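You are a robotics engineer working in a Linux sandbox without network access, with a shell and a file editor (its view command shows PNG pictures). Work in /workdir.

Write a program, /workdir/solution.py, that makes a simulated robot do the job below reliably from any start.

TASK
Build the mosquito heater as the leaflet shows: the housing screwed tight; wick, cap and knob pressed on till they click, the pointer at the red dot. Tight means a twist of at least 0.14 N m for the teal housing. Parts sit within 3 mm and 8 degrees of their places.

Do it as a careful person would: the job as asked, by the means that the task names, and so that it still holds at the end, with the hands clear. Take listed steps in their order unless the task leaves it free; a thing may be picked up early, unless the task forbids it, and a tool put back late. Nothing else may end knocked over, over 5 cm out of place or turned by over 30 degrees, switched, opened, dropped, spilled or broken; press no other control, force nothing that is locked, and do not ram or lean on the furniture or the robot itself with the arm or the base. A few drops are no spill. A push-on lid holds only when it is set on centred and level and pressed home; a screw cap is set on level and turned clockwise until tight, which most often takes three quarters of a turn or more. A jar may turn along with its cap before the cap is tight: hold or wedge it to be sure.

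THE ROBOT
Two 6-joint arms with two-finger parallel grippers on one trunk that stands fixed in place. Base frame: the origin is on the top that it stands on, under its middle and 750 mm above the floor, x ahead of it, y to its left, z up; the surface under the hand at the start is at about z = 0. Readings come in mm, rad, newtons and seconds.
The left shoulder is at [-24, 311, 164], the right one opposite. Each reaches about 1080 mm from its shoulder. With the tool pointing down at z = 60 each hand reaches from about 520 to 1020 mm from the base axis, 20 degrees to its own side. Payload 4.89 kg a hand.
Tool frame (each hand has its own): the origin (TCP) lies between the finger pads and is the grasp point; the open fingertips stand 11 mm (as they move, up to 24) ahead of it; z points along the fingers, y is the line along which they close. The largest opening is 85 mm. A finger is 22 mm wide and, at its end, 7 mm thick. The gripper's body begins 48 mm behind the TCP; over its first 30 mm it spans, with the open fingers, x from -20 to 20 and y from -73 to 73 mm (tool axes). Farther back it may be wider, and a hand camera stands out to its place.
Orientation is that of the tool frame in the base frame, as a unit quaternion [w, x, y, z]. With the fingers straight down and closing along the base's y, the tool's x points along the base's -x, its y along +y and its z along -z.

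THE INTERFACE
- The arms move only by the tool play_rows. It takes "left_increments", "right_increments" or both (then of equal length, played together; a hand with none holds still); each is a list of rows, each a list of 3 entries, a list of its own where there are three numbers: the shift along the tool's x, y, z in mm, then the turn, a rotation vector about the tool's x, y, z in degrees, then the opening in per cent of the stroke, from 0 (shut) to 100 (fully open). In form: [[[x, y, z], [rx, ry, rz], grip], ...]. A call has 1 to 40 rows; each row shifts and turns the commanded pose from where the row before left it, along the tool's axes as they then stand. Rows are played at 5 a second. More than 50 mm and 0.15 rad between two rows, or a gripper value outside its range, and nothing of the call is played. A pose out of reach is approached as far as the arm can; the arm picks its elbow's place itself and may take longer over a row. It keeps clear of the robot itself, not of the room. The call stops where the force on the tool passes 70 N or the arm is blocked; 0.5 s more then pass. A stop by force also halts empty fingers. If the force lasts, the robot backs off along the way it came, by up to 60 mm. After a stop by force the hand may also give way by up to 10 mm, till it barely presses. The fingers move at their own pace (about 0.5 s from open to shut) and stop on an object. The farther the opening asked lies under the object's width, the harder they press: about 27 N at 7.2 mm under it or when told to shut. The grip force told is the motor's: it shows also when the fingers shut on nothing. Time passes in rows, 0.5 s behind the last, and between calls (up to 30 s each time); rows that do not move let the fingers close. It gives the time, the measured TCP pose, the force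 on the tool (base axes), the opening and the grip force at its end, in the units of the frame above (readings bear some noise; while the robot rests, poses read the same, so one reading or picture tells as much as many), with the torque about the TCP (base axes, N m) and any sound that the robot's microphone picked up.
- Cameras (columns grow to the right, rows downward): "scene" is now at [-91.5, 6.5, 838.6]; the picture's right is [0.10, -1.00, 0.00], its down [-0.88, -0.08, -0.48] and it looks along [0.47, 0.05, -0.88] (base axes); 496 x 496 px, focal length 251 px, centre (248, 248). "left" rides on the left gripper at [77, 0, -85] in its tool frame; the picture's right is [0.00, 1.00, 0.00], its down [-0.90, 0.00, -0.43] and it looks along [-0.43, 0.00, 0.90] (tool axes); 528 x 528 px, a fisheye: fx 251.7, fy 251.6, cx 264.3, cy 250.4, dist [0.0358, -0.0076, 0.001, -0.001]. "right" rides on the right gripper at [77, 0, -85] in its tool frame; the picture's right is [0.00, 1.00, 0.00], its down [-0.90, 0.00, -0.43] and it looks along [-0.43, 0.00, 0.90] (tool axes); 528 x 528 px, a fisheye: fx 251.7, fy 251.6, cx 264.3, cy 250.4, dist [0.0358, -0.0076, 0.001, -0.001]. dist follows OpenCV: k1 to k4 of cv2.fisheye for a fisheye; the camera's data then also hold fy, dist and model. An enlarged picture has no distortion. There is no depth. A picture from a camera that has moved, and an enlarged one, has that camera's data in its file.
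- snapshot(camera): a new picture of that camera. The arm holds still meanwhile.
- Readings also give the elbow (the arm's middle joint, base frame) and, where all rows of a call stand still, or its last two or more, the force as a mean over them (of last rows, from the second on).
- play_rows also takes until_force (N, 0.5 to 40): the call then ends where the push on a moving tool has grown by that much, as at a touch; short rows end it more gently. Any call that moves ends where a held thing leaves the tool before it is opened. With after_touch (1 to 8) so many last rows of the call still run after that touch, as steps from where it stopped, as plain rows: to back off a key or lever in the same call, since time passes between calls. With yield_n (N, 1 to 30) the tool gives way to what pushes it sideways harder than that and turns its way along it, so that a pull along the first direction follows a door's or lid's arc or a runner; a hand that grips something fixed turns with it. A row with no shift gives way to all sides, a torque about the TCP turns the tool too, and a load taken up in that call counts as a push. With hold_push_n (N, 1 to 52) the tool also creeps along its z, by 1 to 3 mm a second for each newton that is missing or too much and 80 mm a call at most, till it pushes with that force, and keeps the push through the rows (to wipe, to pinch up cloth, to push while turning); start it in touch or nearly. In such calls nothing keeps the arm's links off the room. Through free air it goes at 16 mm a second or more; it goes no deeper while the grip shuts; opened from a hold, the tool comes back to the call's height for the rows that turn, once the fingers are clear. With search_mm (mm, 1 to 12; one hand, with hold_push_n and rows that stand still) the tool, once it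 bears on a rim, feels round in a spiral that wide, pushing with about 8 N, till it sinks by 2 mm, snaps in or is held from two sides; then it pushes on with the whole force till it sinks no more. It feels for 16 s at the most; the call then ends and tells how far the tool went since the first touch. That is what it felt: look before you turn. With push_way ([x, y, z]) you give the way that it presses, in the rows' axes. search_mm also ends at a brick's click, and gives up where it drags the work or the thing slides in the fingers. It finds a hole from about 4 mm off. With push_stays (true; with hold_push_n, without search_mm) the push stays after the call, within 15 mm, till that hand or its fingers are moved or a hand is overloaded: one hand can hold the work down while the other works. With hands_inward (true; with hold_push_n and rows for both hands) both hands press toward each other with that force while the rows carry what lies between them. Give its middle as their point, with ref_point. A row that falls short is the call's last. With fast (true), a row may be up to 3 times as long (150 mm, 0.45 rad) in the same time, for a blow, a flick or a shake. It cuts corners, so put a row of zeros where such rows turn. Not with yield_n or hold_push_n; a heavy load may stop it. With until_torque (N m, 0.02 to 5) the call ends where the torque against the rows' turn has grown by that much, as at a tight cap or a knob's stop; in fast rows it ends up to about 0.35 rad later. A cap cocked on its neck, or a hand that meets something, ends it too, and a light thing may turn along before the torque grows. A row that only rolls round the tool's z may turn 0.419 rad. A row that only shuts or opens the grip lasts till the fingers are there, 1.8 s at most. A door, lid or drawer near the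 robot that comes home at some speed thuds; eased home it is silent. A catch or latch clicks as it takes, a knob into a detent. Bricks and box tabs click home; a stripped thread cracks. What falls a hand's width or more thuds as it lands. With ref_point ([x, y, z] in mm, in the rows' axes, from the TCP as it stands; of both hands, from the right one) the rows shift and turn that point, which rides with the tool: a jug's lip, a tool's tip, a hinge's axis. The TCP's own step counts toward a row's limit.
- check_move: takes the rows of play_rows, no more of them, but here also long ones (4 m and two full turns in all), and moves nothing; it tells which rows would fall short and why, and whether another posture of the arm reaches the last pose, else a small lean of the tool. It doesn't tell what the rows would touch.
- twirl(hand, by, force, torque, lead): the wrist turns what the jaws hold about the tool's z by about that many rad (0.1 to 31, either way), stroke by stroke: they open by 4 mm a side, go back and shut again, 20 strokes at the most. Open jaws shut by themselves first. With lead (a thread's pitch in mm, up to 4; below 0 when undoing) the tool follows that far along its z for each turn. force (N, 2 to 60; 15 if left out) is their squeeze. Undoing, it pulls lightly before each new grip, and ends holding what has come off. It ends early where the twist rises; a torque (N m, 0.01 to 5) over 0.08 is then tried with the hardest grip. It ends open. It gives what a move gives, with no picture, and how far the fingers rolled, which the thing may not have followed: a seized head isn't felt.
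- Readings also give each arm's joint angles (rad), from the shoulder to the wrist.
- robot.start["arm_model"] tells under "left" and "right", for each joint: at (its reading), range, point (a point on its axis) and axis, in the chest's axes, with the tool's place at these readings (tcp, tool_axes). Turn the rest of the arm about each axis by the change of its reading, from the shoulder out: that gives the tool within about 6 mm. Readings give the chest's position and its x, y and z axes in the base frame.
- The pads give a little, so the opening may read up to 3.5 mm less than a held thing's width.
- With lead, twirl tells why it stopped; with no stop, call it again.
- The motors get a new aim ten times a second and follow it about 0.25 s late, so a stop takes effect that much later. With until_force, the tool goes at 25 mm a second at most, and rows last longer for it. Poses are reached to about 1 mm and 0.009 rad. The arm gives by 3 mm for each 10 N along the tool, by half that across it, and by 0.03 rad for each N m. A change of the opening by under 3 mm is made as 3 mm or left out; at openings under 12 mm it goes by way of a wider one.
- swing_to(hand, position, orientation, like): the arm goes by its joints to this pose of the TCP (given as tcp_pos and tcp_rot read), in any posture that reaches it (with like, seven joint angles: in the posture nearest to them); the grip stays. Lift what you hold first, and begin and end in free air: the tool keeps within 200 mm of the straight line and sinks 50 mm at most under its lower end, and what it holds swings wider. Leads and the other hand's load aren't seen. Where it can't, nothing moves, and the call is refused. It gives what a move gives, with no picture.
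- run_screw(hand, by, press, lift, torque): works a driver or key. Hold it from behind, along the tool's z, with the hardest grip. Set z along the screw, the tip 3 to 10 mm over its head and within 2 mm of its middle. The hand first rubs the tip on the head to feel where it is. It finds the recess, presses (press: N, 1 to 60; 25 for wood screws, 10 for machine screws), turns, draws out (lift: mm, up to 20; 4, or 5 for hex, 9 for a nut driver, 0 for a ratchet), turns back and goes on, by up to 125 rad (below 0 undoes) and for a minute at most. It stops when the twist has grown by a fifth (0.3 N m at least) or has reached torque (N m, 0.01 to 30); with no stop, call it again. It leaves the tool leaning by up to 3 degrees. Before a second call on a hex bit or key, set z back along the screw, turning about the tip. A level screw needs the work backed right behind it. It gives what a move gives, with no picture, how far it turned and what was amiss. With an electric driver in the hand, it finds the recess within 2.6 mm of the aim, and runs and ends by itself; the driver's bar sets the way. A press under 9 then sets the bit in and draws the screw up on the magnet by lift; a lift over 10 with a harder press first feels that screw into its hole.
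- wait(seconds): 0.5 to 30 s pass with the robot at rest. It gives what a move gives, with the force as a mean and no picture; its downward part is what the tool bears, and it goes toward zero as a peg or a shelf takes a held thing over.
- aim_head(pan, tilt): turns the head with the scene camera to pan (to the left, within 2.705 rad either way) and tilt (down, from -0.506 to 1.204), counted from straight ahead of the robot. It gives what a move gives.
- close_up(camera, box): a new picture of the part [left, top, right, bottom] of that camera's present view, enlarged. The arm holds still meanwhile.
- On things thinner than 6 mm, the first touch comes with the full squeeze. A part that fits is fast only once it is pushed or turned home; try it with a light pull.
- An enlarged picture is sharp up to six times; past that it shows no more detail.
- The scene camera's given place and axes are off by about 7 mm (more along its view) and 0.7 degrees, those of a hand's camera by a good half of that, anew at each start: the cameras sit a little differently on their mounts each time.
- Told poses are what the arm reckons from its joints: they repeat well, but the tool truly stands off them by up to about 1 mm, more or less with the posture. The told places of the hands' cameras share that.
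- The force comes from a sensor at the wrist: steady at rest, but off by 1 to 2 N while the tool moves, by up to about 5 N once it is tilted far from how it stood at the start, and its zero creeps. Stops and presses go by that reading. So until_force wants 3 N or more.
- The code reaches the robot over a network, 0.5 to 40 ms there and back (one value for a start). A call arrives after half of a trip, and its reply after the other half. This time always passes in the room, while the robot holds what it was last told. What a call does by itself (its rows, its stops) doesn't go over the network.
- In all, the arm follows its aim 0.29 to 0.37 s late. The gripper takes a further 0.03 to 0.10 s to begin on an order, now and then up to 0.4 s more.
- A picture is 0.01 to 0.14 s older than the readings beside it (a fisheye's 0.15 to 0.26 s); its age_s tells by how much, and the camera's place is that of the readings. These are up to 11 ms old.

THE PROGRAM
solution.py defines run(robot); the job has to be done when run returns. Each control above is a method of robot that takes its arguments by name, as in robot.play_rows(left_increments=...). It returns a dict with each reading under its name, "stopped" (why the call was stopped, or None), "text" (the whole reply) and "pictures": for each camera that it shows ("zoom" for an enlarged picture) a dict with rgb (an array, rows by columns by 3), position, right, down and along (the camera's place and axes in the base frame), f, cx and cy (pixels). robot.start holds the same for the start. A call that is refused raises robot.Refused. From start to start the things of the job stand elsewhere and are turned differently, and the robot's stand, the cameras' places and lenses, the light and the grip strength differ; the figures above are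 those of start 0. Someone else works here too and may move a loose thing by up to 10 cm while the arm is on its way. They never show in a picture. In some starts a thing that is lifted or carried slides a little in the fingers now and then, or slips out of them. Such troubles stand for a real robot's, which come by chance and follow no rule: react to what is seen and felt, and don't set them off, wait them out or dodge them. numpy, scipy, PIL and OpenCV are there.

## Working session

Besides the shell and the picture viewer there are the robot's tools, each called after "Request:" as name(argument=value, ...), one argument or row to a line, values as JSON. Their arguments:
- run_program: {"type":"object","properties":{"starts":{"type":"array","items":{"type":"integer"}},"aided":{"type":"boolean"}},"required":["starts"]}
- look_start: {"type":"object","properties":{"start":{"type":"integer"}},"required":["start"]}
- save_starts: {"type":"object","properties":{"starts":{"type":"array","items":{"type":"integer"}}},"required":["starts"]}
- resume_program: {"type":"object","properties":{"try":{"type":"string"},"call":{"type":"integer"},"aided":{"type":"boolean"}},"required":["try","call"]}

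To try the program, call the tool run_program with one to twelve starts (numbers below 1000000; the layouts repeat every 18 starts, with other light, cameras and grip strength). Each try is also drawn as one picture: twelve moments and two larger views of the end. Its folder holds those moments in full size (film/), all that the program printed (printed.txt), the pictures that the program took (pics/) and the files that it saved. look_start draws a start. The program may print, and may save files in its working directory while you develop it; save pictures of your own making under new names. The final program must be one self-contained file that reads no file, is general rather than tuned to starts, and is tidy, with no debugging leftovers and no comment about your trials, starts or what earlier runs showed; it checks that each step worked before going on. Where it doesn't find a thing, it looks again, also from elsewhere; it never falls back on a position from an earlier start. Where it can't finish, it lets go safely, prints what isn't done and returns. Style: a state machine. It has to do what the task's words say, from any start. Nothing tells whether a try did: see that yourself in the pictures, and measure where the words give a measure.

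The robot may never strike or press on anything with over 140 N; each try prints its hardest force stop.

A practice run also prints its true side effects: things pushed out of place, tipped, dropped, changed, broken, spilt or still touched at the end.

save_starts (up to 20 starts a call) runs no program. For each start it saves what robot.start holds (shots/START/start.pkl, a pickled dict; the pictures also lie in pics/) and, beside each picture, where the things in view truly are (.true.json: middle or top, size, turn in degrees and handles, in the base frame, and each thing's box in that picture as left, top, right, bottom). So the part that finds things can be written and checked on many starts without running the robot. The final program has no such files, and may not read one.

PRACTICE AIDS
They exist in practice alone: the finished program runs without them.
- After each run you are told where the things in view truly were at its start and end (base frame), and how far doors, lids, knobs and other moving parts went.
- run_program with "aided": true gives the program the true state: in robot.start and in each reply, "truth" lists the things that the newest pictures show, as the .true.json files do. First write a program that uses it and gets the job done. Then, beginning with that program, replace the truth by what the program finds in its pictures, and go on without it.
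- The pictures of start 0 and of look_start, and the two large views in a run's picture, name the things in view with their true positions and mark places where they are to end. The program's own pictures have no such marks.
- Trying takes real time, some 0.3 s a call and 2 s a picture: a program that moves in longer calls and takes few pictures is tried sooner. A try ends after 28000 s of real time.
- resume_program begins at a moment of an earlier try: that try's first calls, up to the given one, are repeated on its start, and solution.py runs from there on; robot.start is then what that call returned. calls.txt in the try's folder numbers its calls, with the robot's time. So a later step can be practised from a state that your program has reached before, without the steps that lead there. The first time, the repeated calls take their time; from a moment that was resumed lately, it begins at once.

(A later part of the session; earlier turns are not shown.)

```bash
cd /workdir && cat src/d_scene.py
```

```text
# ------------------------------------------------- what stands on the table

@dataclass
class Block:
    frame: np.ndarray
    half: tuple

    def distance(self, points):
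        over = np.abs(to_local(self.frame, points)) - self.half
        return np.linalg.norm(np.maximum(over, 0), axis=-1) + np.minimum(over.max(-1), 0)


@dataclass
class Post:
    frame: np.ndarray
    radius: float
    low: float
    high: float

    def distance(self, points):
        local = to_local(self.frame, points)
        out = np.hypot(local[..., 0], local[..., 1]) - self.radius
        up = np.maximum(self.low - local[..., 2], local[..., 2] - self.high)
        return np.hypot(np.maximum(out, 0), np.maximum(up, 0)) + np.minimum(np.maximum(out, up), 0)


def posts(shape, frame):
    return [Post(frame, outer + 1, low, high) for _, outer, low, high in shape.tubes]


def gaps(obstacles, centres, radii=0):
    """The least gap between sets of balls and each obstacle, which is a list of solids."""
    return np.stack([np.min([(solid.distance(centres) - radii).min(-1) for solid in obstacle], 0)
                     for obstacle in obstacles], -1)


def crowding(gap):
    """A cost that grows as the gaps to the obstacles narrow."""
    return np.where(gap.min(-1) < 0.5, np.inf, (np.maximum(15 - gap, 0) ** 2).sum(-1))


class Scene:
    """Where things were last seen."""

    def __init__(self, arms):
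        mast = [Post(pose(), 58, 0, 46), Post(pose(), 50, 0, 80), Block(pose((-29, 0, 89)), (102, 29, 14)),
                Block(pose((-11, 0, 100), about(Y, -13)), (26, 19, 800))]
        self.robot_body = [mast] + [[Post(pose((*arm.base, 0)), 80, 0, 235)] for arm in arms]
        self.leaflet = self.foot = None
        self.trays = {}         # by side
        self.holders = {}       # the wick's holder, in the frame of the tray on that side
        self.loose = {}         # by part
        self.built = []

    def heater(self):
        """The foot's shape with the parts that are built on its collar."""
        shape = FOOT
        for part in self.built:
            if part is not KNOB:
                shape = shape.stacked(part.shape, part.seat)
        return shape

    def seat(self, part, height):
        """A part's pose over its place on the heater; for the knob, x points at the red dot."""
        return self.foot @ pose((SHAFT[0] if part is KNOB else 0, 0, height), about(Z, heading(RED_DOT - SHAFT)))

    def sits(self, part, frame, height):
        """Whether a part is upright on its place, no higher than so."""
        return (apart(frame[:3, 3], self.seat(part, 0)[:3, 3]) < 4 and lean(frame) < 6
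                and part.seat - 3 < frame[2, 3] < height)

    def obstacles(self, without=None):
        """Lists of solids; the first is the ground that the parts rest on."""
        found = [[Block(pose((0, 0, -50)), (2000, 2000, 50))], *self.robot_body]
        if self.leaflet is not None:
            found.append([Block(self.leaflet @ pose(turn=LEAFLET_LEAN) @ pose(100 * X),
                                (103, LEAFLET_HALF + 15, LEAFLET_LENGTH + 3))])
        for side, tray in self.trays.items():
            found[0].append(Block(tray, (TRAY_HALF, TRAY_HALF, TRAY_FLOOR)))
            found.append([Block(tray @ pose(t @ (TRAY_HALF - 2, 0, 0), t), (3, TRAY_HALF, TRAY_RIM))
                          for t in about(Z, [0, 90, 180, 270])])
            if side in self.holders:
                found.append([Post(tray @ self.holders[side], HOLDER_RADIUS, 0, HOLDER_TOP)])
        if self.foot is not None:
            found.append([Block(self.foot @ pose(FOOT_MIDDLE), FOOT_HALF + (1, 1, 0)),
                          *posts(self.heater(), self.foot)])
        return found + [posts(part.shape, frame) for part, frame in self.loose.items() if part is not without]

    def surface(self, places):
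        """The places raised onto the tray or the heater where one stands there."""
        places = places * (1, 1, 0)
        for tray in self.trays.values():
            places[np.abs(to_local(tray, places)[:, :2]).max(1) < TRAY_HALF, 2] = TRAY_FLOOR
        on_foot = to_local(self.foot, places)
        places[(np.abs(on_foot - FOOT_MIDDLE) < FOOT_HALF)[:, :2].all(1), 2] = DECK
        if HOUSING in self.built:
            places[apart(on_foot, 0 * X) < HOUSING.shape.radius, 2] = RING.seat
        return places

    def open_places(self, middle, radius, step):
        """Places around a middle where a loose part can lie."""
        places = self.surface(places_near(middle, radius, step))
        free = gaps(self.robot_body, places[:, None] + Z).min(1) > 3
        if self.leaflet is not None:
            x, y, _ = to_local(self.leaflet, places).T
            free &= (x < -3) | (np.abs(y) > LEAFLET_HALF + x)
        return places[free]

    def note(self, part, frame):
        """Remember a loose part; an upright wick tells where its holder is."""
        self.loose[part] = frame
        for side, tray in self.trays.items():
            place = to_local(tray, frame[:3, 3])
            if part is WICK and lean(frame) < 10 and np.abs(place[:2]).max() < TRAY_HALF:
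                self.holders[side] = pose(place * (1, 1, 0))


# ------------------------------------------------------ choosing stances

MAX_PITCH = 62.0
REGRASP_COST = 1500.0


class Planner:
    """Stances, with their costs, in which one arm can take or leave one part."""

    def __init__(self, scene, arm, part):
        self.scene, self.arm, self.part = scene, arm, part
        self.obstacles = scene.obstacles(without=part)
        self.hand = np.unique(np.vstack([hand_balls(part.width + SPARE), hand_balls(part.width)]), axis=0)

    def costs(self, stances):
        """For coming down into each stance and working the fingers there."""
        gap = np.min([gaps(self.obstacles, *self.arm.balls(stances + z * UP, self.hand))
                      for z in (0, 12, 28, 50)], 0)
        yaw, pitch = np.abs(stances[:, 3:].T)
        return np.where(self.arm.might_reach(stances),
                        crowding(gap) + 0.1 * yaw + 3 * pitch + 0.05 * pitch ** 2, np.inf)

    def over_seat(self, held, yaws, height):
        """Stances that hold the part upright over its place. The knob's pointer sets the yaw itself."""
        seat, pitch = self.scene.seat(self.part, height), righting_pitch(held)
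        if self.part is KNOB:
            pointer = (tool_pose((0, 0, 0, 0, pitch)) @ held)[:3, 0]
            yaws = np.full(np.shape(yaws), heading(seat[:3, 0]) - heading(pointer))
        return self.arm.unwound(stances_for(held[:3, 3], seat[:3, 3], yaws, pitch))

    def placings(self, held):
        stances = self.over_seat(held, np.arange(0, 360, 360 if self.part is KNOB else 15), self.part.rest + 2)
        pitch = righting_pitch(held)
        too_steep = abs(pitch) > (25 if self.part is KNOB else MAX_PITCH)
        return stances, self.costs(stances) + (np.inf if too_steep else 5 * max(pitch - 20, 0))

    def grasp_stances(self, frame):
        """With the pads as far down the part as its place and the ground allow."""
        part, shape = self.part, self.part.shape
        if lean(frame) < 20:
            angles = grid(np.arange(0, 360, 15), [0, -8, 8, -16, 16])
        elif lean(frame) < 160:
            angles = grid(heading(frame[:3, 2]) + np.array([0, 180]), np.arange(-60, 61, 7.5))
        else:
            angles = grid(np.arange(0, 360, 15), [0, -32, 32, -45, 45])
        ground = to_world(frame, shape.skin())[:, 2].min()
        stances = []
        for yaw, pitch in angles:
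            slant = righting_pitch(np.linalg.inv(tool_pose((0, 0, 0, yaw, pitch))) @ frame)
            depth = part.tips + pad_reach(slant)
            if abs(slant) > 110:
                depth = shape.height - depth
            pad = point_of(frame, depth * Z)
            pad[2] = max(pad[2], ground + 2 + pad_reach(pitch))
            stances.append(stances_for(pad_middle(part.width), pad, yaw, pitch))
        return self.arm.unwound(np.array(stances))

    def grasps(self, frame):
        """The costs include what is needed after the grasp: a placing, or setting down and turning over."""
        stances = self.grasp_stances(frame)
        costs, sequels = self.costs(stances), {}
        for i in np.flatnonzero(np.isfinite(costs)):
            held = np.linalg.inv(tool_pose(stances[i])) @ frame
            slant = righting_pitch(held)
            key = i if self.part is KNOB else round(slant / 4)
            if key not in sequels:
                quarter_turns = np.ceil((abs(slant) - MAX_PITCH) / 90)
                sequels[key] = min(self.placings(held)[1].min(), REGRASP_COST * (1 + quarter_turns))
            costs[i] += sequels[key]
        return stances, costs

    def set_downs(self, held):
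        """Stances that leave the part just over a free spot of a tray, as near upright as can be."""
        shape, slant = self.part.shape, righting_pitch(held)
        span = np.linspace(-1, 1, 5) * (TRAY_HALF - shape.reach - 20)
        spots = np.concatenate([to_world(tray, grid(span, span, [0])) for tray in self.scene.trays.values()])
        spots = spots[apart(spots, self.arm.base) > 300]
        load = part_balls(self.part, held)
        options = []
        for way in (STANDING, LYING, UPSIDE_DOWN) if self.part is not WICK else (LYING,):
            pitch = slant - np.copysign(way, slant)
            if abs(pitch) > MAX_PITCH:
                continue
            yaws = np.arange(0, 360, 30)
            stances = self.arm.unwound(stances_for(point_of(held, shape.middle), np.repeat(spots, len(yaws), 0),
                                                   np.tile(yaws, len(spots)), pitch))
            centres, radii = self.arm.balls(stances[:1], np.vstack([load, self.hand]))
            stances += (TRAY_FLOOR + 3 - (centres[..., 2] - radii).min()) * UP
            costs = (self.costs(stances) + REGRASP_COST * way / 90
                     + crowding(gaps(self.obstacles[1:], to_world(tool_pose(stances), load[:, :3])) / 2))
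            if way == LYING:
                next_grasps = stances + (0, 0, 5, 0, -np.copysign(40, slant) - pitch)
                costs += np.minimum(self.costs(next_grasps), REGRASP_COST)
            options.append((stances, costs))
        if not options:
            raise Setback(f"the {self.part.name} can't be set down as it is held")
        return tuple(np.concatenate(column) for column in zip(*options))

    def lift(self, frame):
        """How far the part must rise to be clear of what it stands in."""
        skin = to_world(frame, self.part.shape.skin())
        return next((z for z in range(20, 120, 10) if gaps(self.obstacles, skin + z * Z).min() > 6), 20)
```

```bash
cd /workdir && sed -n 1,420p src/e_job.py
```

```text
# ------------------------------------------------------- the state machine

class State(Enum):
    CHANGE_ARM = auto()
    CALIBRATE = auto()
    SURVEY = auto()
    FIND = auto()
    APPROACH = auto()
    GRASP = auto()
    CARRY = auto()
    SET_DOWN = auto()
    INSERT = auto()
    PRESS = auto()
    SCREW = auto()
    INSPECT = auto()
    RECOVER = auto()
    GIVE_UP = auto()
    WITHDRAW = auto()
    END = auto()


# Stances from which the hand camera overlooks the table before the robot, and how far it sees there.
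HIGH_LOOKOUT = np.array([150.0, 0, 330, 0, 0])
LOOKOUTS = np.array([(110.0, 0, 190, 0, 0), (85, 190, 190, 0, 0), (85, -190, 190, 0, 0)])
FAR_LOOKOUTS = np.array([(220.0, 290, 330, 0, 0), (220, -290, 330, 0, 0)])
SIGHT = 170.0

MAX_SETBACKS = 10           # for one part
TOUCH = 4.0                 # N
BUMP = 7.0                  # N
PRESS_FORCES = (12, 18, 24, 30)
SCREW_PUSH, TIGHTEN_PUSH = 10, 16       # N; the push also keeps the foot from turning along
SNUG, TIGHT, END_STOP = 0.1, 0.19, 0.32     # N m


class Job:
    def __init__(self, robot):
        self.robot = robot
        readings = dict(robot.start)
        self.arm, self.idle_arm = Arm(robot, "left", readings), Arm(robot, "right", readings)
        self.scene = Scene((self.arm, self.idle_arm))
        self.held = None        # the carried part's pose in the tool frame
        self.target = None      # the stance that the hand is about to go down into
        self.setbacks = 0

    def run(self):
        state = State.CHANGE_ARM
        while state is not State.END:
            try:
                state = getattr(self, state.name.lower())()
            except (Setback, self.robot.Refused) as trouble:
                print(f"{self.part.name}, {state.name.lower()}: {trouble}")
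                self.setbacks += 1
                state = {State.GIVE_UP: State.WITHDRAW, State.WITHDRAW: State.END}.get(state, State.RECOVER)
        missing = [part.name for part in PARTS if part not in self.scene.built]
        print(f"Not done: {', '.join(missing)}." if missing else "The heater is built.")

    @property
    def part(self):
        """The part whose turn it is."""
        return PARTS[min(len(self.scene.built), len(PARTS) - 1)]

    @property
    def planner(self):
        return Planner(self.scene, self.arm, self.part)

    # ---- moving

    def route_to(self, goal, then=()):
        """The lowest clear route up, across and down to a stance, or None."""
        arm, start, obstacles = self.arm, self.arm.stance, self.scene.obstacles()
        carried = hand_balls(arm.width)
        if self.held is not None:
            carried = np.vstack([carried, part_balls(self.part, self.held)])
        needed = np.minimum(gaps(obstacles, *arm.balls(np.array([start, goal]), carried)).min(0) - 1, 15)
        refusals = 0
        for lift, detour in itertools.product(range(0, 240, 20), (None, 130, 180)):
            top = max(start[2], goal[2]) + lift
            route = [start + (top - start[2]) * UP, goal + (top - goal[2]) * UP, goal]
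            if detour:
                route.insert(1, np.r_[detour, (route[0][1:] + route[1][1:]) / 2])
            if (gaps(obstacles, *arm.balls(between([start, *route], 10, 6), carried)) >= needed).all():
                if arm.reaches([*route, *then]):
                    return route
                refusals += 1
                if refusals == 3:
                    break
        return None

    def travel(self, *route):
        stopped = self.arm.move(*route, step=35 if self.held is None else 20)
        if stopped:
            raise Setback(f"stopped on the way ({stopped})")

    def go(self, goal):
        """Travel to a stance if there is a route."""
        route = self.route_to(goal) if self.arm.might_reach(goal) else None
        if route:
            self.travel(*route)
        return route is not None

    def hover(self, stances, costs, height):
        """Make the cheapest stance in reach the target, and travel to a height over it."""
        for _ in range(14):
            best = costs.argmin()
            if np.isinf(costs[best]):
                break
            route = self.route_to(stances[best] + height * UP, then=[stances[best]])
            if route:
                self.travel(*route)
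                self.target = stances[best]
                return True
            costs[(np.abs(stances - stances[best]) < (45, 45, 45, 40, 5)).all(1)] += 100
            costs[best] = np.inf
        return False

    def creep(self, goal):
        """Move slowly, and stop at anything that is in the way."""
        for _ in range(2):
            if not self.arm.move(goal, step=5, until_force=BUMP):
                return
            self.check_grip()
        raise Setback("something is in the hand's way")

    def check_grip(self):
        if self.held is not None and abs(self.arm.width - self.part.width) > 4:
            self.scene.loose[self.part], self.held = self.arm.frame @ self.held, None
            self.scene.loose[self.part][2, 3] = 0
            raise Setback("it is no longer between the fingers")

    def let_go(self):
        """Open the fingers and lift them clear of the part."""
        arm, part = self.arm, self.part
        arm.ease()
        arm.grip(max(arm.opening, part.width + SPARE, arm.width + 6))
        self.held = None
        arm.move(arm.stance + (part.shape.height - part.tips + 15) * UP, step=8)

    # ---- looking

    def view(self, point, radius):
        """A picture of the table, without the fingers and what they hold."""
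        view = self.arm.look(point, radius)
        self.arm.block_fingers(view)
        if self.held is not None:
            view.block(to_world(self.arm.tool_in(view) @ self.held, self.part.shape.skin()))
        return view

    def close_view(self, frame, margin=10):
        return self.view(point_of(frame, self.part.shape.middle), self.part.shape.reach + margin)

    def lookouts(self, near):
        """Visit the lookouts, nearest first, then again with the camera on other sides."""
        for yaw, stances in ((0, LOOKOUTS), (110, LOOKOUTS), (0, FAR_LOOKOUTS), (220, LOOKOUTS)):
            for stance in sorted(stances, key=lambda s: apart(s, near)):
                if self.go(stance + yaw * self.arm.side * YAW):
                    yield stance[:3] * (1, 1, 0)
                elif not yaw and self.go(HIGH_LOOKOUT):
                    yield stance[:3] * (1, 1, 0)

    def spot_foot(self, point, radius):
        """Search one picture for the foot. An uncalibrated camera sees it at a wrong height."""
        view = self.view(point, radius)
        return view, find_foot(view, self.scene.heater(), point, [0] if self.arm.calibrated else range(-24, 25, 8))

    def locate_foot(self):
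        for point in self.lookouts(LOOKOUTS[0]):
            fit = self.spot_foot(point, SIGHT)[1]
            if fit.convinces():
                self.scene.foot = shifted(fit.frame, -fit.frame[2, 3] * Z)
                return
        raise Setback("the heater's foot is not to be seen")

    def measure_foot(self):
        """Bring the foot's pose up to date. Returns whether it is still about where it was."""
        scene, shape = self.scene, self.scene.heater()
        view = self.view(point_of(scene.foot, FOOT_MIDDLE + shape.height / 3 * Z), 75)
        fit = best_fit(view, shape, FOOT_FREEDOM.around(scene.foot, (6, 6, 0, 6), 1.5), FOOT_FREEDOM, 1.5)
        if not fit.convinces(0.33, 0.7) or abs(fit.frame[2, 3]) > 3:
            self.locate_foot()
            return False
        scene.foot = fit.frame
        return True

    def measure_held(self):
        """See how the part lies between the pads, where it may slide and swivel."""
        self.check_grip()
        part, shape = self.part, self.part.shape
        view = self.arm.look(point_of(self.arm.frame @ self.held, shape.middle), shape.reach + 12)
        tool = self.arm.tool_in(view)
        guess = tool @ self.held
        freedom = Freedom(tuple(tool[:3, :3].T), (tool[:3, 1],), to_local(self.held, pad_middle(part.width)),
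                          shape.reach)
        fit = polish(view, shape, guess, freedom)
        for spans, step in (((5, 0, 7, 0.25 * shape.reach), 1.2), ((14, 0, 20, 0.7 * shape.reach), 2)):
            slid = best_fit(view, shape, freedom.around(guess, spans, step), freedom, step)
            if slid.score > fit.score + 0.02:
                fit = slid
            if fit.convinces(0.45, 0.85):
                break
        if part is KNOB and abs(righting_pitch(self.held)) < 30:
            fit = with_pointer(view, fit, freedom)
        if not is_part(part, fit):
            raise Setback("it can't be made out between the fingers")
        self.held = np.linalg.inv(tool) @ fit.frame

    def candidates(self, view, point, part, way):
        """Poses around a point in which a part could rest and the picture shows its colour."""
        scene, step = self.scene, 3.5 if way == LYING else 2
        places = scene.open_places(point, SIGHT, step)
        if part is WICK and way == STANDING:
            places = places + (HOLDER_FLOOR - TRAY_FLOOR) * Z
        if way == LYING:
            places = places[view.shows(part.shape.colour, places + part.shape.radius * Z) > 0.5]
        poses = resting(part.shape, places, way)
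        if way == STANDING and part is self.part:
            poses = np.concatenate([poses, [scene.seat(part, z) for z in np.arange(part.seat, part.entry + 2, 2)]])
        return poses[colour_share(view, part.shape, poses) > 0.5] if len(poses) else poses

    def take_stock(self, view, point):
        """Note the tray and the upright parts that a wide picture shows."""
        scene, side = self.scene, np.sign(point[1])
        if side:
            tray = find_tray(view, point)
            if tray.convinces(0.25, 0.6):
                scene.trays[side] = tray.frame
        fits = {part: best_fit(view, part.shape, self.candidates(view, point, part, STANDING), Freedom((X, Y)), 2)
                for part in PARTS if part not in scene.built
                and (part not in scene.loose or apart(scene.loose[part][:3, 3], point) < SIGHT)}
        return [(part, fit) for part, fit in fits.items() if is_part(part, fit)]

    def note_parts(self, sightings):
        """Take over the best sightings; no part is in two places, and no two are in one."""
        taken = {}
        for part, fit in sorted(sightings, key=lambda sighting: -sighting[1].score):
            if part not in taken and all(apart(fit.frame[:3, 3], place) > part.shape.radius + other.shape.radius - 3
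                                         for other, place in taken.items()):
                taken[part] = fit.frame[:3, 3]
                self.scene.note(part, fit.frame)

    def identify(self, guess):
        """Look closely at what may be the part, either way round."""
        part, view = self.part, self.close_view(guess)
        flipped = guess @ pose(2 * part.shape.middle, about(Y, 180))
        return best_of(fit_loose(view, part, frame, (3, 3, 1.5)) for frame in (guess, flipped))

    def search(self, point):
        """The part's pose if it is to be seen around a point."""
        part, view = self.part, self.view(point, SIGHT)
        self.note_parts(self.take_stock(view, point))
        fits = [Fit(pose())]
        for way in (STANDING, LYING, UPSIDE_DOWN):
            poses = self.candidates(view, point, part, way)
            freedom = Freedom((X, Y), (Z,) if way == LYING else (), part.shape.middle, part.shape.reach)
            rough = best_fit(view, part.shape, poses, freedom, 3.5 if way == LYING else 2)
            if rough.score > 0.15:
                fits.append(self.identify(rough.frame))
            if fits[-1].convinces(*((0.33, 0.7) if part is WICK else (0.48, 0.85))):
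                break
        return best_of(fits).frame if is_part(part, best_of(fits)) else None

    # ---- the states

    def change_arm(self):
        """Park the working arm behind its shoulder and bring the other over the work."""
        old, new = self.arm, self.idle_arm
        way_out = np.array([(110, 170, 480, 30, 0), (-40, 260, 600, 30, 0), (-90, 340, 620, 30, 0)])
        rise = [arm.stance + max(340 - arm.stance[2], 0) * UP for arm in (old, new)]
        self.travel(rise[0], *way_out * (1, old.side, 1, old.side, 1))
        self.arm, self.idle_arm = new, old
        way_in = way_out[1::-1] if new.stance[2] > 550 else np.array([(380, 250, 360, 110, 0)])
        self.travel(rise[1], *way_in * (1, new.side, 1, new.side, 1), HIGH_LOOKOUT)
        return State.FIND if new.calibrated else State.CALIBRATE

    def calibrate(self):
        """Look at the foot from four sides."""
        arm, scene = self.arm, self.scene
        self.locate_foot()
        middle = point_of(scene.foot, FOOT_MIDDLE + scene.heater().height / 3 * Z)
        sights = []
        for aside, yaw in ((-55, 0), (55, 0), (0, 90), (0, 180), (30, 135), (-30, 45)):
            stance = np.array([np.clip(middle[0], 115, 160), middle[1] + aside, 165, yaw * arm.side, 0])
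            if len(sights) < 4 and self.go(stance):
                view, fit = self.spot_foot(middle, 90)
                if fit.convinces(0.33, 0.7):
                    sights.append((arm.frame, view, fit))
        foot = arm.calibrate(sights) if len(sights) == 4 else None
        if foot is None:
            raise Setback("the views of the foot don't agree")
        scene.foot = foot
        return State.FIND if scene.trays else State.SURVEY

    def survey(self):
        """Get a first idea of the leaflet, the trays and the parts from high up."""
        if not self.go(HIGH_LOOKOUT):
            raise Setback("the lookout is out of reach")
        ahead = HIGH_LOOKOUT[:3] * (1, 1, 0) + 80 * X
        leaflet = find_leaflet(self.view(ahead, 1.6 * SIGHT), ahead)
        if leaflet.convinces():
            self.scene.leaflet = leaflet.frame
        points = LOOKOUTS[1:, :3] * (1, 1, 0)
        self.note_parts([seen for point in points for seen in self.take_stock(self.view(point, SIGHT), point)])
        return State.FIND

    def find(self):
        scene, part = self.scene, self.part
        near = scene.loose.pop(part, scene.foot)[:3, 3]
        if near[1] * self.arm.side > 130:
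            scene.loose[part] = pose(near)
            return State.CHANGE_ARM
        self.arm.grip(STROKE)
        for point in self.lookouts(near):
            frame = self.search(point)
            if frame is not None:
                middle = point_of(frame, part.shape.middle)
                scene.loose = {other: place for other, place in scene.loose.items()
                               if apart(place[:3, 3], middle) > other.shape.radius}
                scene.note(part, frame)
                return State.APPROACH
        raise Setback("it is not to be seen")

    def approach(self):
        """Hover over the part and measure it from near by."""
        part, frame = self.part, self.scene.loose[self.part]
        self.arm.grip(part.width + SPARE)
        if not self.hover(*self.planner.grasps(frame), height=part.shape.height - part.tips + 15):
            self.setbacks += 1
            return State.CHANGE_ARM if self.setbacks <= MAX_SETBACKS else State.GIVE_UP
        fit = fit_loose(self.close_view(frame), part, frame, (6, 6, 1.5))
        turn = Rotation.from_matrix(fit.frame[:3, :3] @ frame[:3, :3].T)
        shift = point_of(fit.frame, part.shape.middle) - point_of(frame, part.shape.middle)
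        if not is_part(part, fit) or np.linalg.norm(shift) > 5 or np.degrees(turn.magnitude()) > 12:
            raise Setback("it is not where it was seen")
        self.scene.note(part, fit.frame)
        self.target = self.target + (*shift, 0, 0)
        return State.GRASP

    def grasp(self):
        arm, part, scene = self.arm, self.part, self.scene
        self.creep(self.target + (arm.stance - self.target)[2] * UP)
        self.creep(self.target)
        arm.grip(0)
        frame = scene.loose.pop(part)
        self.held = np.linalg.inv(arm.frame) @ frame
        self.held[1, 3] = 0
        self.check_grip()
        arm.clicked = False
        if scene.sits(part, frame, part.rest + 1.5):
            return self.fasten()
        arm.move(self.target + self.planner.lift(frame) * UP, step=6)
        return State.CARRY

    def carry(self):
        """Take the part over its place, higher than all of the heater."""
        self.measure_held()
        height = max(self.part.entry, self.scene.heater().height) - self.part.rest + 28
        for _ in range(3):
            if not self.hover(*self.planner.placings(self.held), height=height):
                return State.SET_DOWN
            if self.measure_foot():
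                return State.INSERT
        raise Setback("the foot can't be made out from over it")

    def set_down(self):
        """Leave the part on a tray, to take it anew with a better grasp."""
        self.setbacks += 1
        self.put_away()
        return State.RECOVER

    def put_away(self):
        arm = self.arm
        if not self.hover(*self.planner.set_downs(self.held), height=25):
            raise Setback("there is no room to set it down")
        self.measure_held()
        arm.move(self.target - 6 * UP, step=2, until_force=TOUCH)
        self.scene.loose[self.part] = arm.frame @ self.held
        self.let_go()

    def insert(self):
        """Line the part up and lower it till it rests; feel for the way in if it meets a rim."""
        arm, part = self.arm, self.part

        def over(height):
            return self.planner.over_seat(self.held, self.target[3], height)

        def rests():
            self.check_grip()
            return (arm.frame @ self.held)[2, 3] < part.rest + min(2.5, 0.6 * (part.entry - part.rest))

        self.measure_held()
        self.creep(over(part.entry + 22 if part is KNOB else self.scene.heater().height + 8))
        if not self.measure_foot():
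            raise Setback("the foot is not where it was seen")
        self.measure_held()
        self.creep(over((arm.frame @ self.held)[2, 3] - 2))
        self.creep(over(part.entry + 3))
        arm.move(over(part.seat - 3), step=1.4, until_force=TOUCH)
        if not rests():
            self.measure_held()
        if not rests():
            arm.press(8, search_mm=3)
            arm.ease()
            self.measure_held()
        if not rests():
            raise Setback("it doesn't go in")
        return self.fasten()

    def fasten(self):
        """From here on the part is on the heater and must not be lifted."""
        self.scene.loose[self.part], self.held = self.arm.frame @ self.held, None
        return State[self.part.fastening.upper() or "INSPECT"]

    def press(self):
        for force in PRESS_FORCES:
            if not self.arm.clicked:
                self.arm.press(force)
        return State.INSPECT
```

```bash
cd /workdir && sed -n 420,520p src/e_job.py; cat src/z_debug.py; cat off.py; cat show.py
```

```text
    def screw(self):
        """Turn the housing clockwise, stroke by stroke, till it is tight."""
        arm = self.arm
        for _ in range(20):
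            start, sweep = self.regrip_housing()
            idle_twist = arm.twist
            arm.grip(0)
            arm.press(SCREW_PUSH)
            firm = 0
            while (room := arm.stance[3] - (start - sweep)) > 5:
                if arm.twist - idle_twist < SNUG / 2 and not arm.move(
                        arm.stance - room * YAW, turn=6, hold_push_n=SCREW_PUSH, until_torque=SNUG):
                    break
                arm.press(TIGHTEN_PUSH)
                arm.move(arm.stance - 5 * YAW, hold_push_n=TIGHTEN_PUSH)
                firm = firm + 1 if arm.twist - idle_twist > TIGHT else 0
                if arm.twist - idle_twist > END_STOP or firm == 4:
                    return State.INSPECT
        raise Setback("it doesn't get tight")

    def regrip_housing(self):
        """Bring the open fingers round the housing to the start of the longest free stroke."""
        arm, scene = self.arm, self.scene
        arm.ease()
        arm.grip(HOUSING.width + SPARE)
        guess = pose(scene.loose[HOUSING][:3, 3])
        fit = fit_loose(self.close_view(guess), HOUSING, guess, (4.5, 4.5, 3))
        if not is_part(HOUSING, fit) or lean(fit.frame) > 4:
            raise Setback("it doesn't sit level on its thread")
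        scene.loose[HOUSING] = fit.frame
        scene.foot = shifted(scene.foot, (fit.frame - scene.foot)[:3, 3] * (1, 1, 0))
        pad = fit.frame[:3, 3] + (HOUSING.tips + PAD_HALF) * Z
        stances = stances_for(pad_middle(HOUSING.width), pad, np.arange(360, -360, -10), 0)
        gap = gaps(self.planner.obstacles, *arm.balls(stances, self.planner.hand))
        free = arm.might_reach(stances) & (gap.min(1) > 4)
        strokes = [(first, count) for count in (19, 13, 10, 7, 5) for first in range(len(stances) - count)
                   if free[first:first + count].all()]
        strokes.sort(key=lambda s: (-s[1], crowding(gap[s[0]:s[0] + s[1]]).max() + abs(stances[s[0], 3]) / 10))
        for first, count in strokes[::2][:12]:
            start, end = stances[first], stances[first + count - 1]
            swing = between([arm.stance, start], 10)
            if gaps(self.planner.obstacles, *arm.balls(swing, self.planner.hand)).min() > 2 \
                    and abs(arm.stance[4]) < 20 and arm.reaches([start, end]):
                self.travel(np.r_[start[:3], arm.stance[3], 0], start)
            elif route := self.route_to(start + 45 * UP, then=[start, end]):
                self.travel(*route)
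                self.creep(start)
            else:
                continue
            return start[3], start[3] - end[3]
        raise Setback("there is no room to turn it")

    def inspect(self):
        """Let go, and see that the part is home."""
        part, scene = self.part, self.scene
        self.let_go()
        seat = scene.seat(part, part.seat)
        fit = fit_loose(self.close_view(seat), part, seat, (4.5, 4.5, 3))
        slack = 0.7 if part.fastening == "press" and not self.arm.clicked else 2.2
        if not (is_part(part, fit) and scene.sits(part, fit.frame, part.seat + slack)):
            raise Setback("it is not home")
        if part is KNOB and abs(wrapped(heading(fit.frame[:3, 0]) - heading(seat[:3, 0]))) > 7:
            raise Setback("its pointer is off the red dot")
        del scene.loose[part]
        scene.built.append(part)
        self.setbacks = 0
        return State.WITHDRAW if part is KNOB else State.FIND

    def recover(self):
        """Back off, and go on from what the hand holds."""
        if self.setbacks > MAX_SETBACKS:
            return State.GIVE_UP
        self.check_grip()
        if self.held is not None:
            return State.SET_DOWN if self.setbacks % 3 == 0 else State.CARRY
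        if self.arm.stance[2] < LOOKOUTS[0, 2]:
            self.let_go()
        if not self.arm.calibrated:
            return State.CALIBRATE
        return State.FIND if self.scene.trays else State.SURVEY

    def give_up(self):
        self.check_grip()
        if self.held is not None:
            self.put_away()
        return State.WITHDRAW

    def withdraw(self):
        """Leave the hand empty and clear of everything."""
        arm = self.arm
        if self.held is not None:
            arm.move(arm.stance - arm.stance[2] * UP, step=3, until_force=TOUCH)
        if arm.opening == 0:
            self.let_go()
        self.travel(arm.stance + max(240 - arm.stance[2], 0) * UP)
        return State.END


def run(robot):
    Job(robot).run()


# ---- development logging
import pickle, traceback, time
np.set_printoptions(precision=2, suppress=True, linewidth=170)
class Logged:
    def __init__(s, robot, n=0): s.r, s.start, s.Refused, s.n = robot, robot.start, robot.Refused, n
    def __getattr__(s, name):
        def call(**kw):
            r = getattr(s.r, name)(**kw); s.n += 1
            if name == 'check_move' and 'fall short' in r['text']: print('  #%d check:' % s.n, len(list(kw.values())[0]), r['text'].replace('\n', ' ')[:150])
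            if 'clock' in r:
                h = kw.get('hand') or ('left' if 'left_increments' in kw else 'right')
                opts = {k: v for k, v in kw.items() if 'increments' not in k and k != 'push_way'}
                extra = [l for l in r['text'].split('\n') if not l.startswith(('left_', 'right_', 'chest', 'head', 'clock', 'truth', 'left joints', 'right joints'))]
                extra = [e for e in extra if e.strip()]
                if set(opts) - {'until_force'} or extra or r['stopped'] or np.linalg.norm(r[h + '_ft_force']) > 5:
                    print('  #%d %s' % (s.n, h[0]), r[h + '_tcp_pos'], 'F', r[h + '_ft_force'], 'Tz', r[h + '_ft_torque'][2], 'w', r[h + '_grip_width'], r[h + '_finger_force'], *opts.values(), *[e.replace('; the commanded pose now lies on the row\'s line, as far along as the tool got', '').replace('the force on the tool changed by as much as was asked','touch') for e in extra])
            return r
        return call
def ft(f): return '%s lean %.1f hd %.1f/%.1f s %.2f/%.2f' % (f.frame[:3, 3], lean(f.frame), heading(f.frame[:3, 0]), heading(f.frame[:3, 2]), f.score, f.support)
VIEWS = []
def _wrap(owner, name, after):
    get = owner.get if isinstance(owner, dict) else lambda n: getattr(owner, n)
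    f = get(name)
    def g(*a, **k):
        r = f(*a, **k); after(r, *a); return r
    if isinstance(owner, dict): owner[name] = g
    else: setattr(owner, name, g)
G = globals()
_wrap(Arm, 'look', lambda v, a, *_: VIEWS.append(v.told))
_wrap(G, 'fit_loose', lambda f, v, p, *_: print('  v%d loose' % len(VIEWS), p.name, ft(f)))
for _n in ('find_foot', 'find_tray', 'find_leaflet'): _wrap(G, _n, lambda f, *_, n=_n: print('  v%d' % len(VIEWS), n, ft(f)))
_wrap(Arm, 'calibrate', lambda f, a, *_: print('  mount', a.mount[:3, 3], Rotation.from_matrix(a.mount[:3, :3]).as_rotvec(degrees=True), 'cam', a.camera[:3, 3], 'bias', a.bias, None if f is None else f[:3, 3]))
_wrap(Job, 'take_stock', lambda r, *_: print('  stock', *['%s %s %.2f' % (p.name, np.round(f.frame[:2, 3]), f.score) for p, f in r]))
_wrap(Job, 'hover', lambda r, j, s, c, *_: print('  hover', r, j.target, '%.0f' % c.min(), np.isfinite(c).sum()))
LAST = []
_conv = Fit.convinces
def _c(s, *a): LAST[:] = [s]; return _conv(s, *a)
Fit.convinces = _c
_wrap(Job, 'measure_foot', lambda r, j: print('  v%d foot' % len(VIEWS), r, ft(LAST[0])))
_mh = Job.measure_held
def _m(j):
    old = j.held
    try: _mh(j)
    finally:
        if j.held is not None: print('  v%d held' % len(VIEWS), j.held[:3, 3], 'd', (j.held - old)[:3, 3], 'tilt %.1f s %.2f/%.2f' % (righting_pitch(j.held), LAST[0].score, LAST[0].support), 'at', to_local(j.scene.seat(j.part, 0), (j.arm.frame @ j.held)[:3, 3]))
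Job.measure_held = _m
_fa = Job.fasten
def _f(j): print('  rests at', to_local(j.scene.seat(j.part, 0), (j.arm.frame @ j.held)[:3, 3]), (j.arm.frame @ j.held)[2, 3]); return _fa(j)
Job.fasten = _f
STATES = {}
def _state(name):
    f = getattr(Job, name)
    def g(j):
        print('%s %s %s call %d t %.0f cpu %.0f' % (name.upper(), j.part.name, j.arm.name, j.robot.n, j.arm.readings['clock'], time.process_time()), flush=True)
        s = j.scene
        STATES[j.robot.n] = pickle.dumps(dict(state=name.upper(), cur=j.arm.name, job={k: getattr(j, k) for k in ('held', 'target', 'setbacks')},
            scene={k: getattr(s, k) for k in ('leaflet', 'foot', 'trays', 'holders')}, loose={p.name: f for p, f in s.loose.items()}, built=len(s.built),
            arms={a.name: dict({k: getattr(a, k) for k in ('mount', 'camera', 'opening', 'bias', 'calibrated', 'aim', 'aim_known', 'clicked', 'base')}, lens={k: v for k, v in a.lens.items() if k != 'rgb'}) for a in (j.arm, j.idle_arm)}))
        pickle.dump(STATES, open('states.pkl', 'wb'))
        return f(j)
    setattr(Job, name, g)
for _s in State:
    if _s is not State.END: _state(_s.name.lower())
def restore(robot, blob, n):
    d = pickle.loads(blob); robot = Logged(robot, n + 1); robot.start = dict(robot.r.wait(seconds=0.5))
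    robot.start['arm_model'] = {h: {'point': [d['arms'][h]['base']]} for h in d['arms']}
    for h in d['arms']: d['arms'][h]['lens']['rgb'] = np.zeros((528, 528, 3))
    robot.start['pictures'] = {h: d['arms'][h]['lens'] for h in d['arms']}
    j = Job(robot)
    for a in (j.arm, j.idle_arm): a.__dict__.update(d['arms'][a.name])
    if j.arm.name != d['cur']: j.arm, j.idle_arm = j.idle_arm, j.arm
    j.__dict__.update(d['job']); j.scene.__dict__.update(d['scene'])
    j.scene.loose = {p: d['loose'][p.name] for p in PARTS if p.name in d['loose']}; j.scene.built = PARTS[:d['built']]
    return j, State[d['state']]
def go_on(j, state):
    first = [True]; ca = j.change_arm
    def entry():
        if first: first.clear(); return state
        return ca()
    j.change_arm = entry; j.run()
def run(robot):
    if 'BLOB' in G: go_on(*restore(robot, BLOB, CALL))
    else: Job(Logged(robot)).run()
import pickle,glob,json,time,sys
exec(''.join(open(f).read() for f in sorted(glob.glob('src/[a-e]_*.py'))))
from PIL import Image
np.set_printoptions(precision=2,suppress=True,linewidth=170)
def folder(run): return glob.glob('runs/%s*'%run)[0]
def states(run): return {k:pickle.loads(v) for k,v in pickle.load(open(folder(run)+'/states.pkl','rb')).items()}
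class Fake:
    Refused=KeyError
def job(run,call):
    d=states(run)[call]; r=Fake(); r.start={'arm_model':{h:{'point':[a['base']]} for h,a in d['arms'].items()},'pictures':{}}
    for h,a in d['arms'].items():
        a['lens']['rgb']=np.zeros((528,528,3)); r.start['pictures'][h]=a['lens']
        r.start.update({h+'_tcp_pos':a['aim'][:3,3]-a['bias'],h+'_tcp_rot':np.roll(Rotation.from_matrix(a['aim'][:3,:3]).as_quat(),1),h+'_grip_width':a['opening'] or PARTS[min(d['built'],6)].width})
    j=Job(r)
    for a in (j.arm,j.idle_arm): a.__dict__.update(d['arms'][a.name])
    if j.arm.name!=d['cur']: j.arm,j.idle_arm=j.idle_arm,j.arm
    j.__dict__.update(d['job']); j.scene.__dict__.update(d['scene'])
    j.scene.loose={p:d['loose'][p.name] for p in PARTS if p.name in d['loose']}; j.scene.built=PARTS[:d['built']]
    return j
def vw(run,i,mount):
    p=sorted(glob.glob(folder(run)+'/pics/*zoom.png'),key=lambda p:int(p.split('/')[-1].split('_')[0]))[i-1]
    d=json.load(open(p[:-3]+'json')); d['rgb']=np.array(Image.open(p).convert('RGB')); return View(d,mount)
def overlay(view,shape,frame,k=2,col=(255,255,0),gamma=1):
    im=cv2.resize((255*(view.rgb/255)**gamma).astype(np.uint8),None,fx=k,fy=k,interpolation=cv2.INTER_CUBIC)
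    p,t,v=outline(shape,frame[None],view.eye,3); px,_=drawn(view,frame,p[0],t[0])
    for x,y in px[v[0]]: cv2.circle(im,(int(round((x+.5)*k-.5)),int(round((y+.5)*k-.5))),1,col,-1)
    return im
def ft(f): return '%s lean %.1f hd %.1f/%.1f s %.2f/%.2f' % (f.frame[:3, 3], lean(f.frame), heading(f.frame[:3, 0]), heading(f.frame[:3, 2]), f.score, f.support)
def put(ims,n=3):
    ims=list(ims)+[ims[0]*0]*(-len(ims)%n)
    Image.fromarray(np.vstack([np.hstack(ims[i:i+n]) for i in range(0,len(ims),n)])).save('/tmp/m.png')
import sys,glob
from PIL import Image
run=sys.argv[1]; fs=sorted(glob.glob('runs/%s*/pics/*zoom.png'%run),key=lambda p:int(p.split('/')[-1].split('_')[0]))
ims=[Image.open(fs[int(i)-1]).convert('RGB') for i in sys.argv[2:]]; n=min(len(ims),4); s=400
W=Image.new('RGB',(s*n,s*((len(ims)+n-1)//n)))
for i,im in enumerate(ims): W.paste(im.resize((s,s),Image.LANCZOS),(s*(i%n),s*(i//n)))
W.save('/tmp/m.png'); print(len(fs))
```

```bash
cd /workdir && ls; ls runs; ls runs/015_start1; wc runs/015_start1/printed.txt; nproc; free -g
```

```text
cal0.py
cal15.pkl
dev.py
lib0.py
main.py
mk.sh
mos.py
off.py
pics
prof.py
refine.py
runs
shots
show.py
solution.py
src
src_old
start0
tab.py
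v15.pkl
vt.py
002_start0
003_start15
003_start7
004_start0
005_start0
007_start7
008_start15
009_start15
010_start15
011_start15
012_start15
013_start15
014_start15
015_start1
calls.txt
film
film.png
pics
printed.txt
solution.py
states.pkl
  299  3630 19534 runs/015_start1/printed.txt
2
               total        used        free      shared  buff/cache   available
Mem:               3           0           3           0           0           3
Swap:              0           0           0
```

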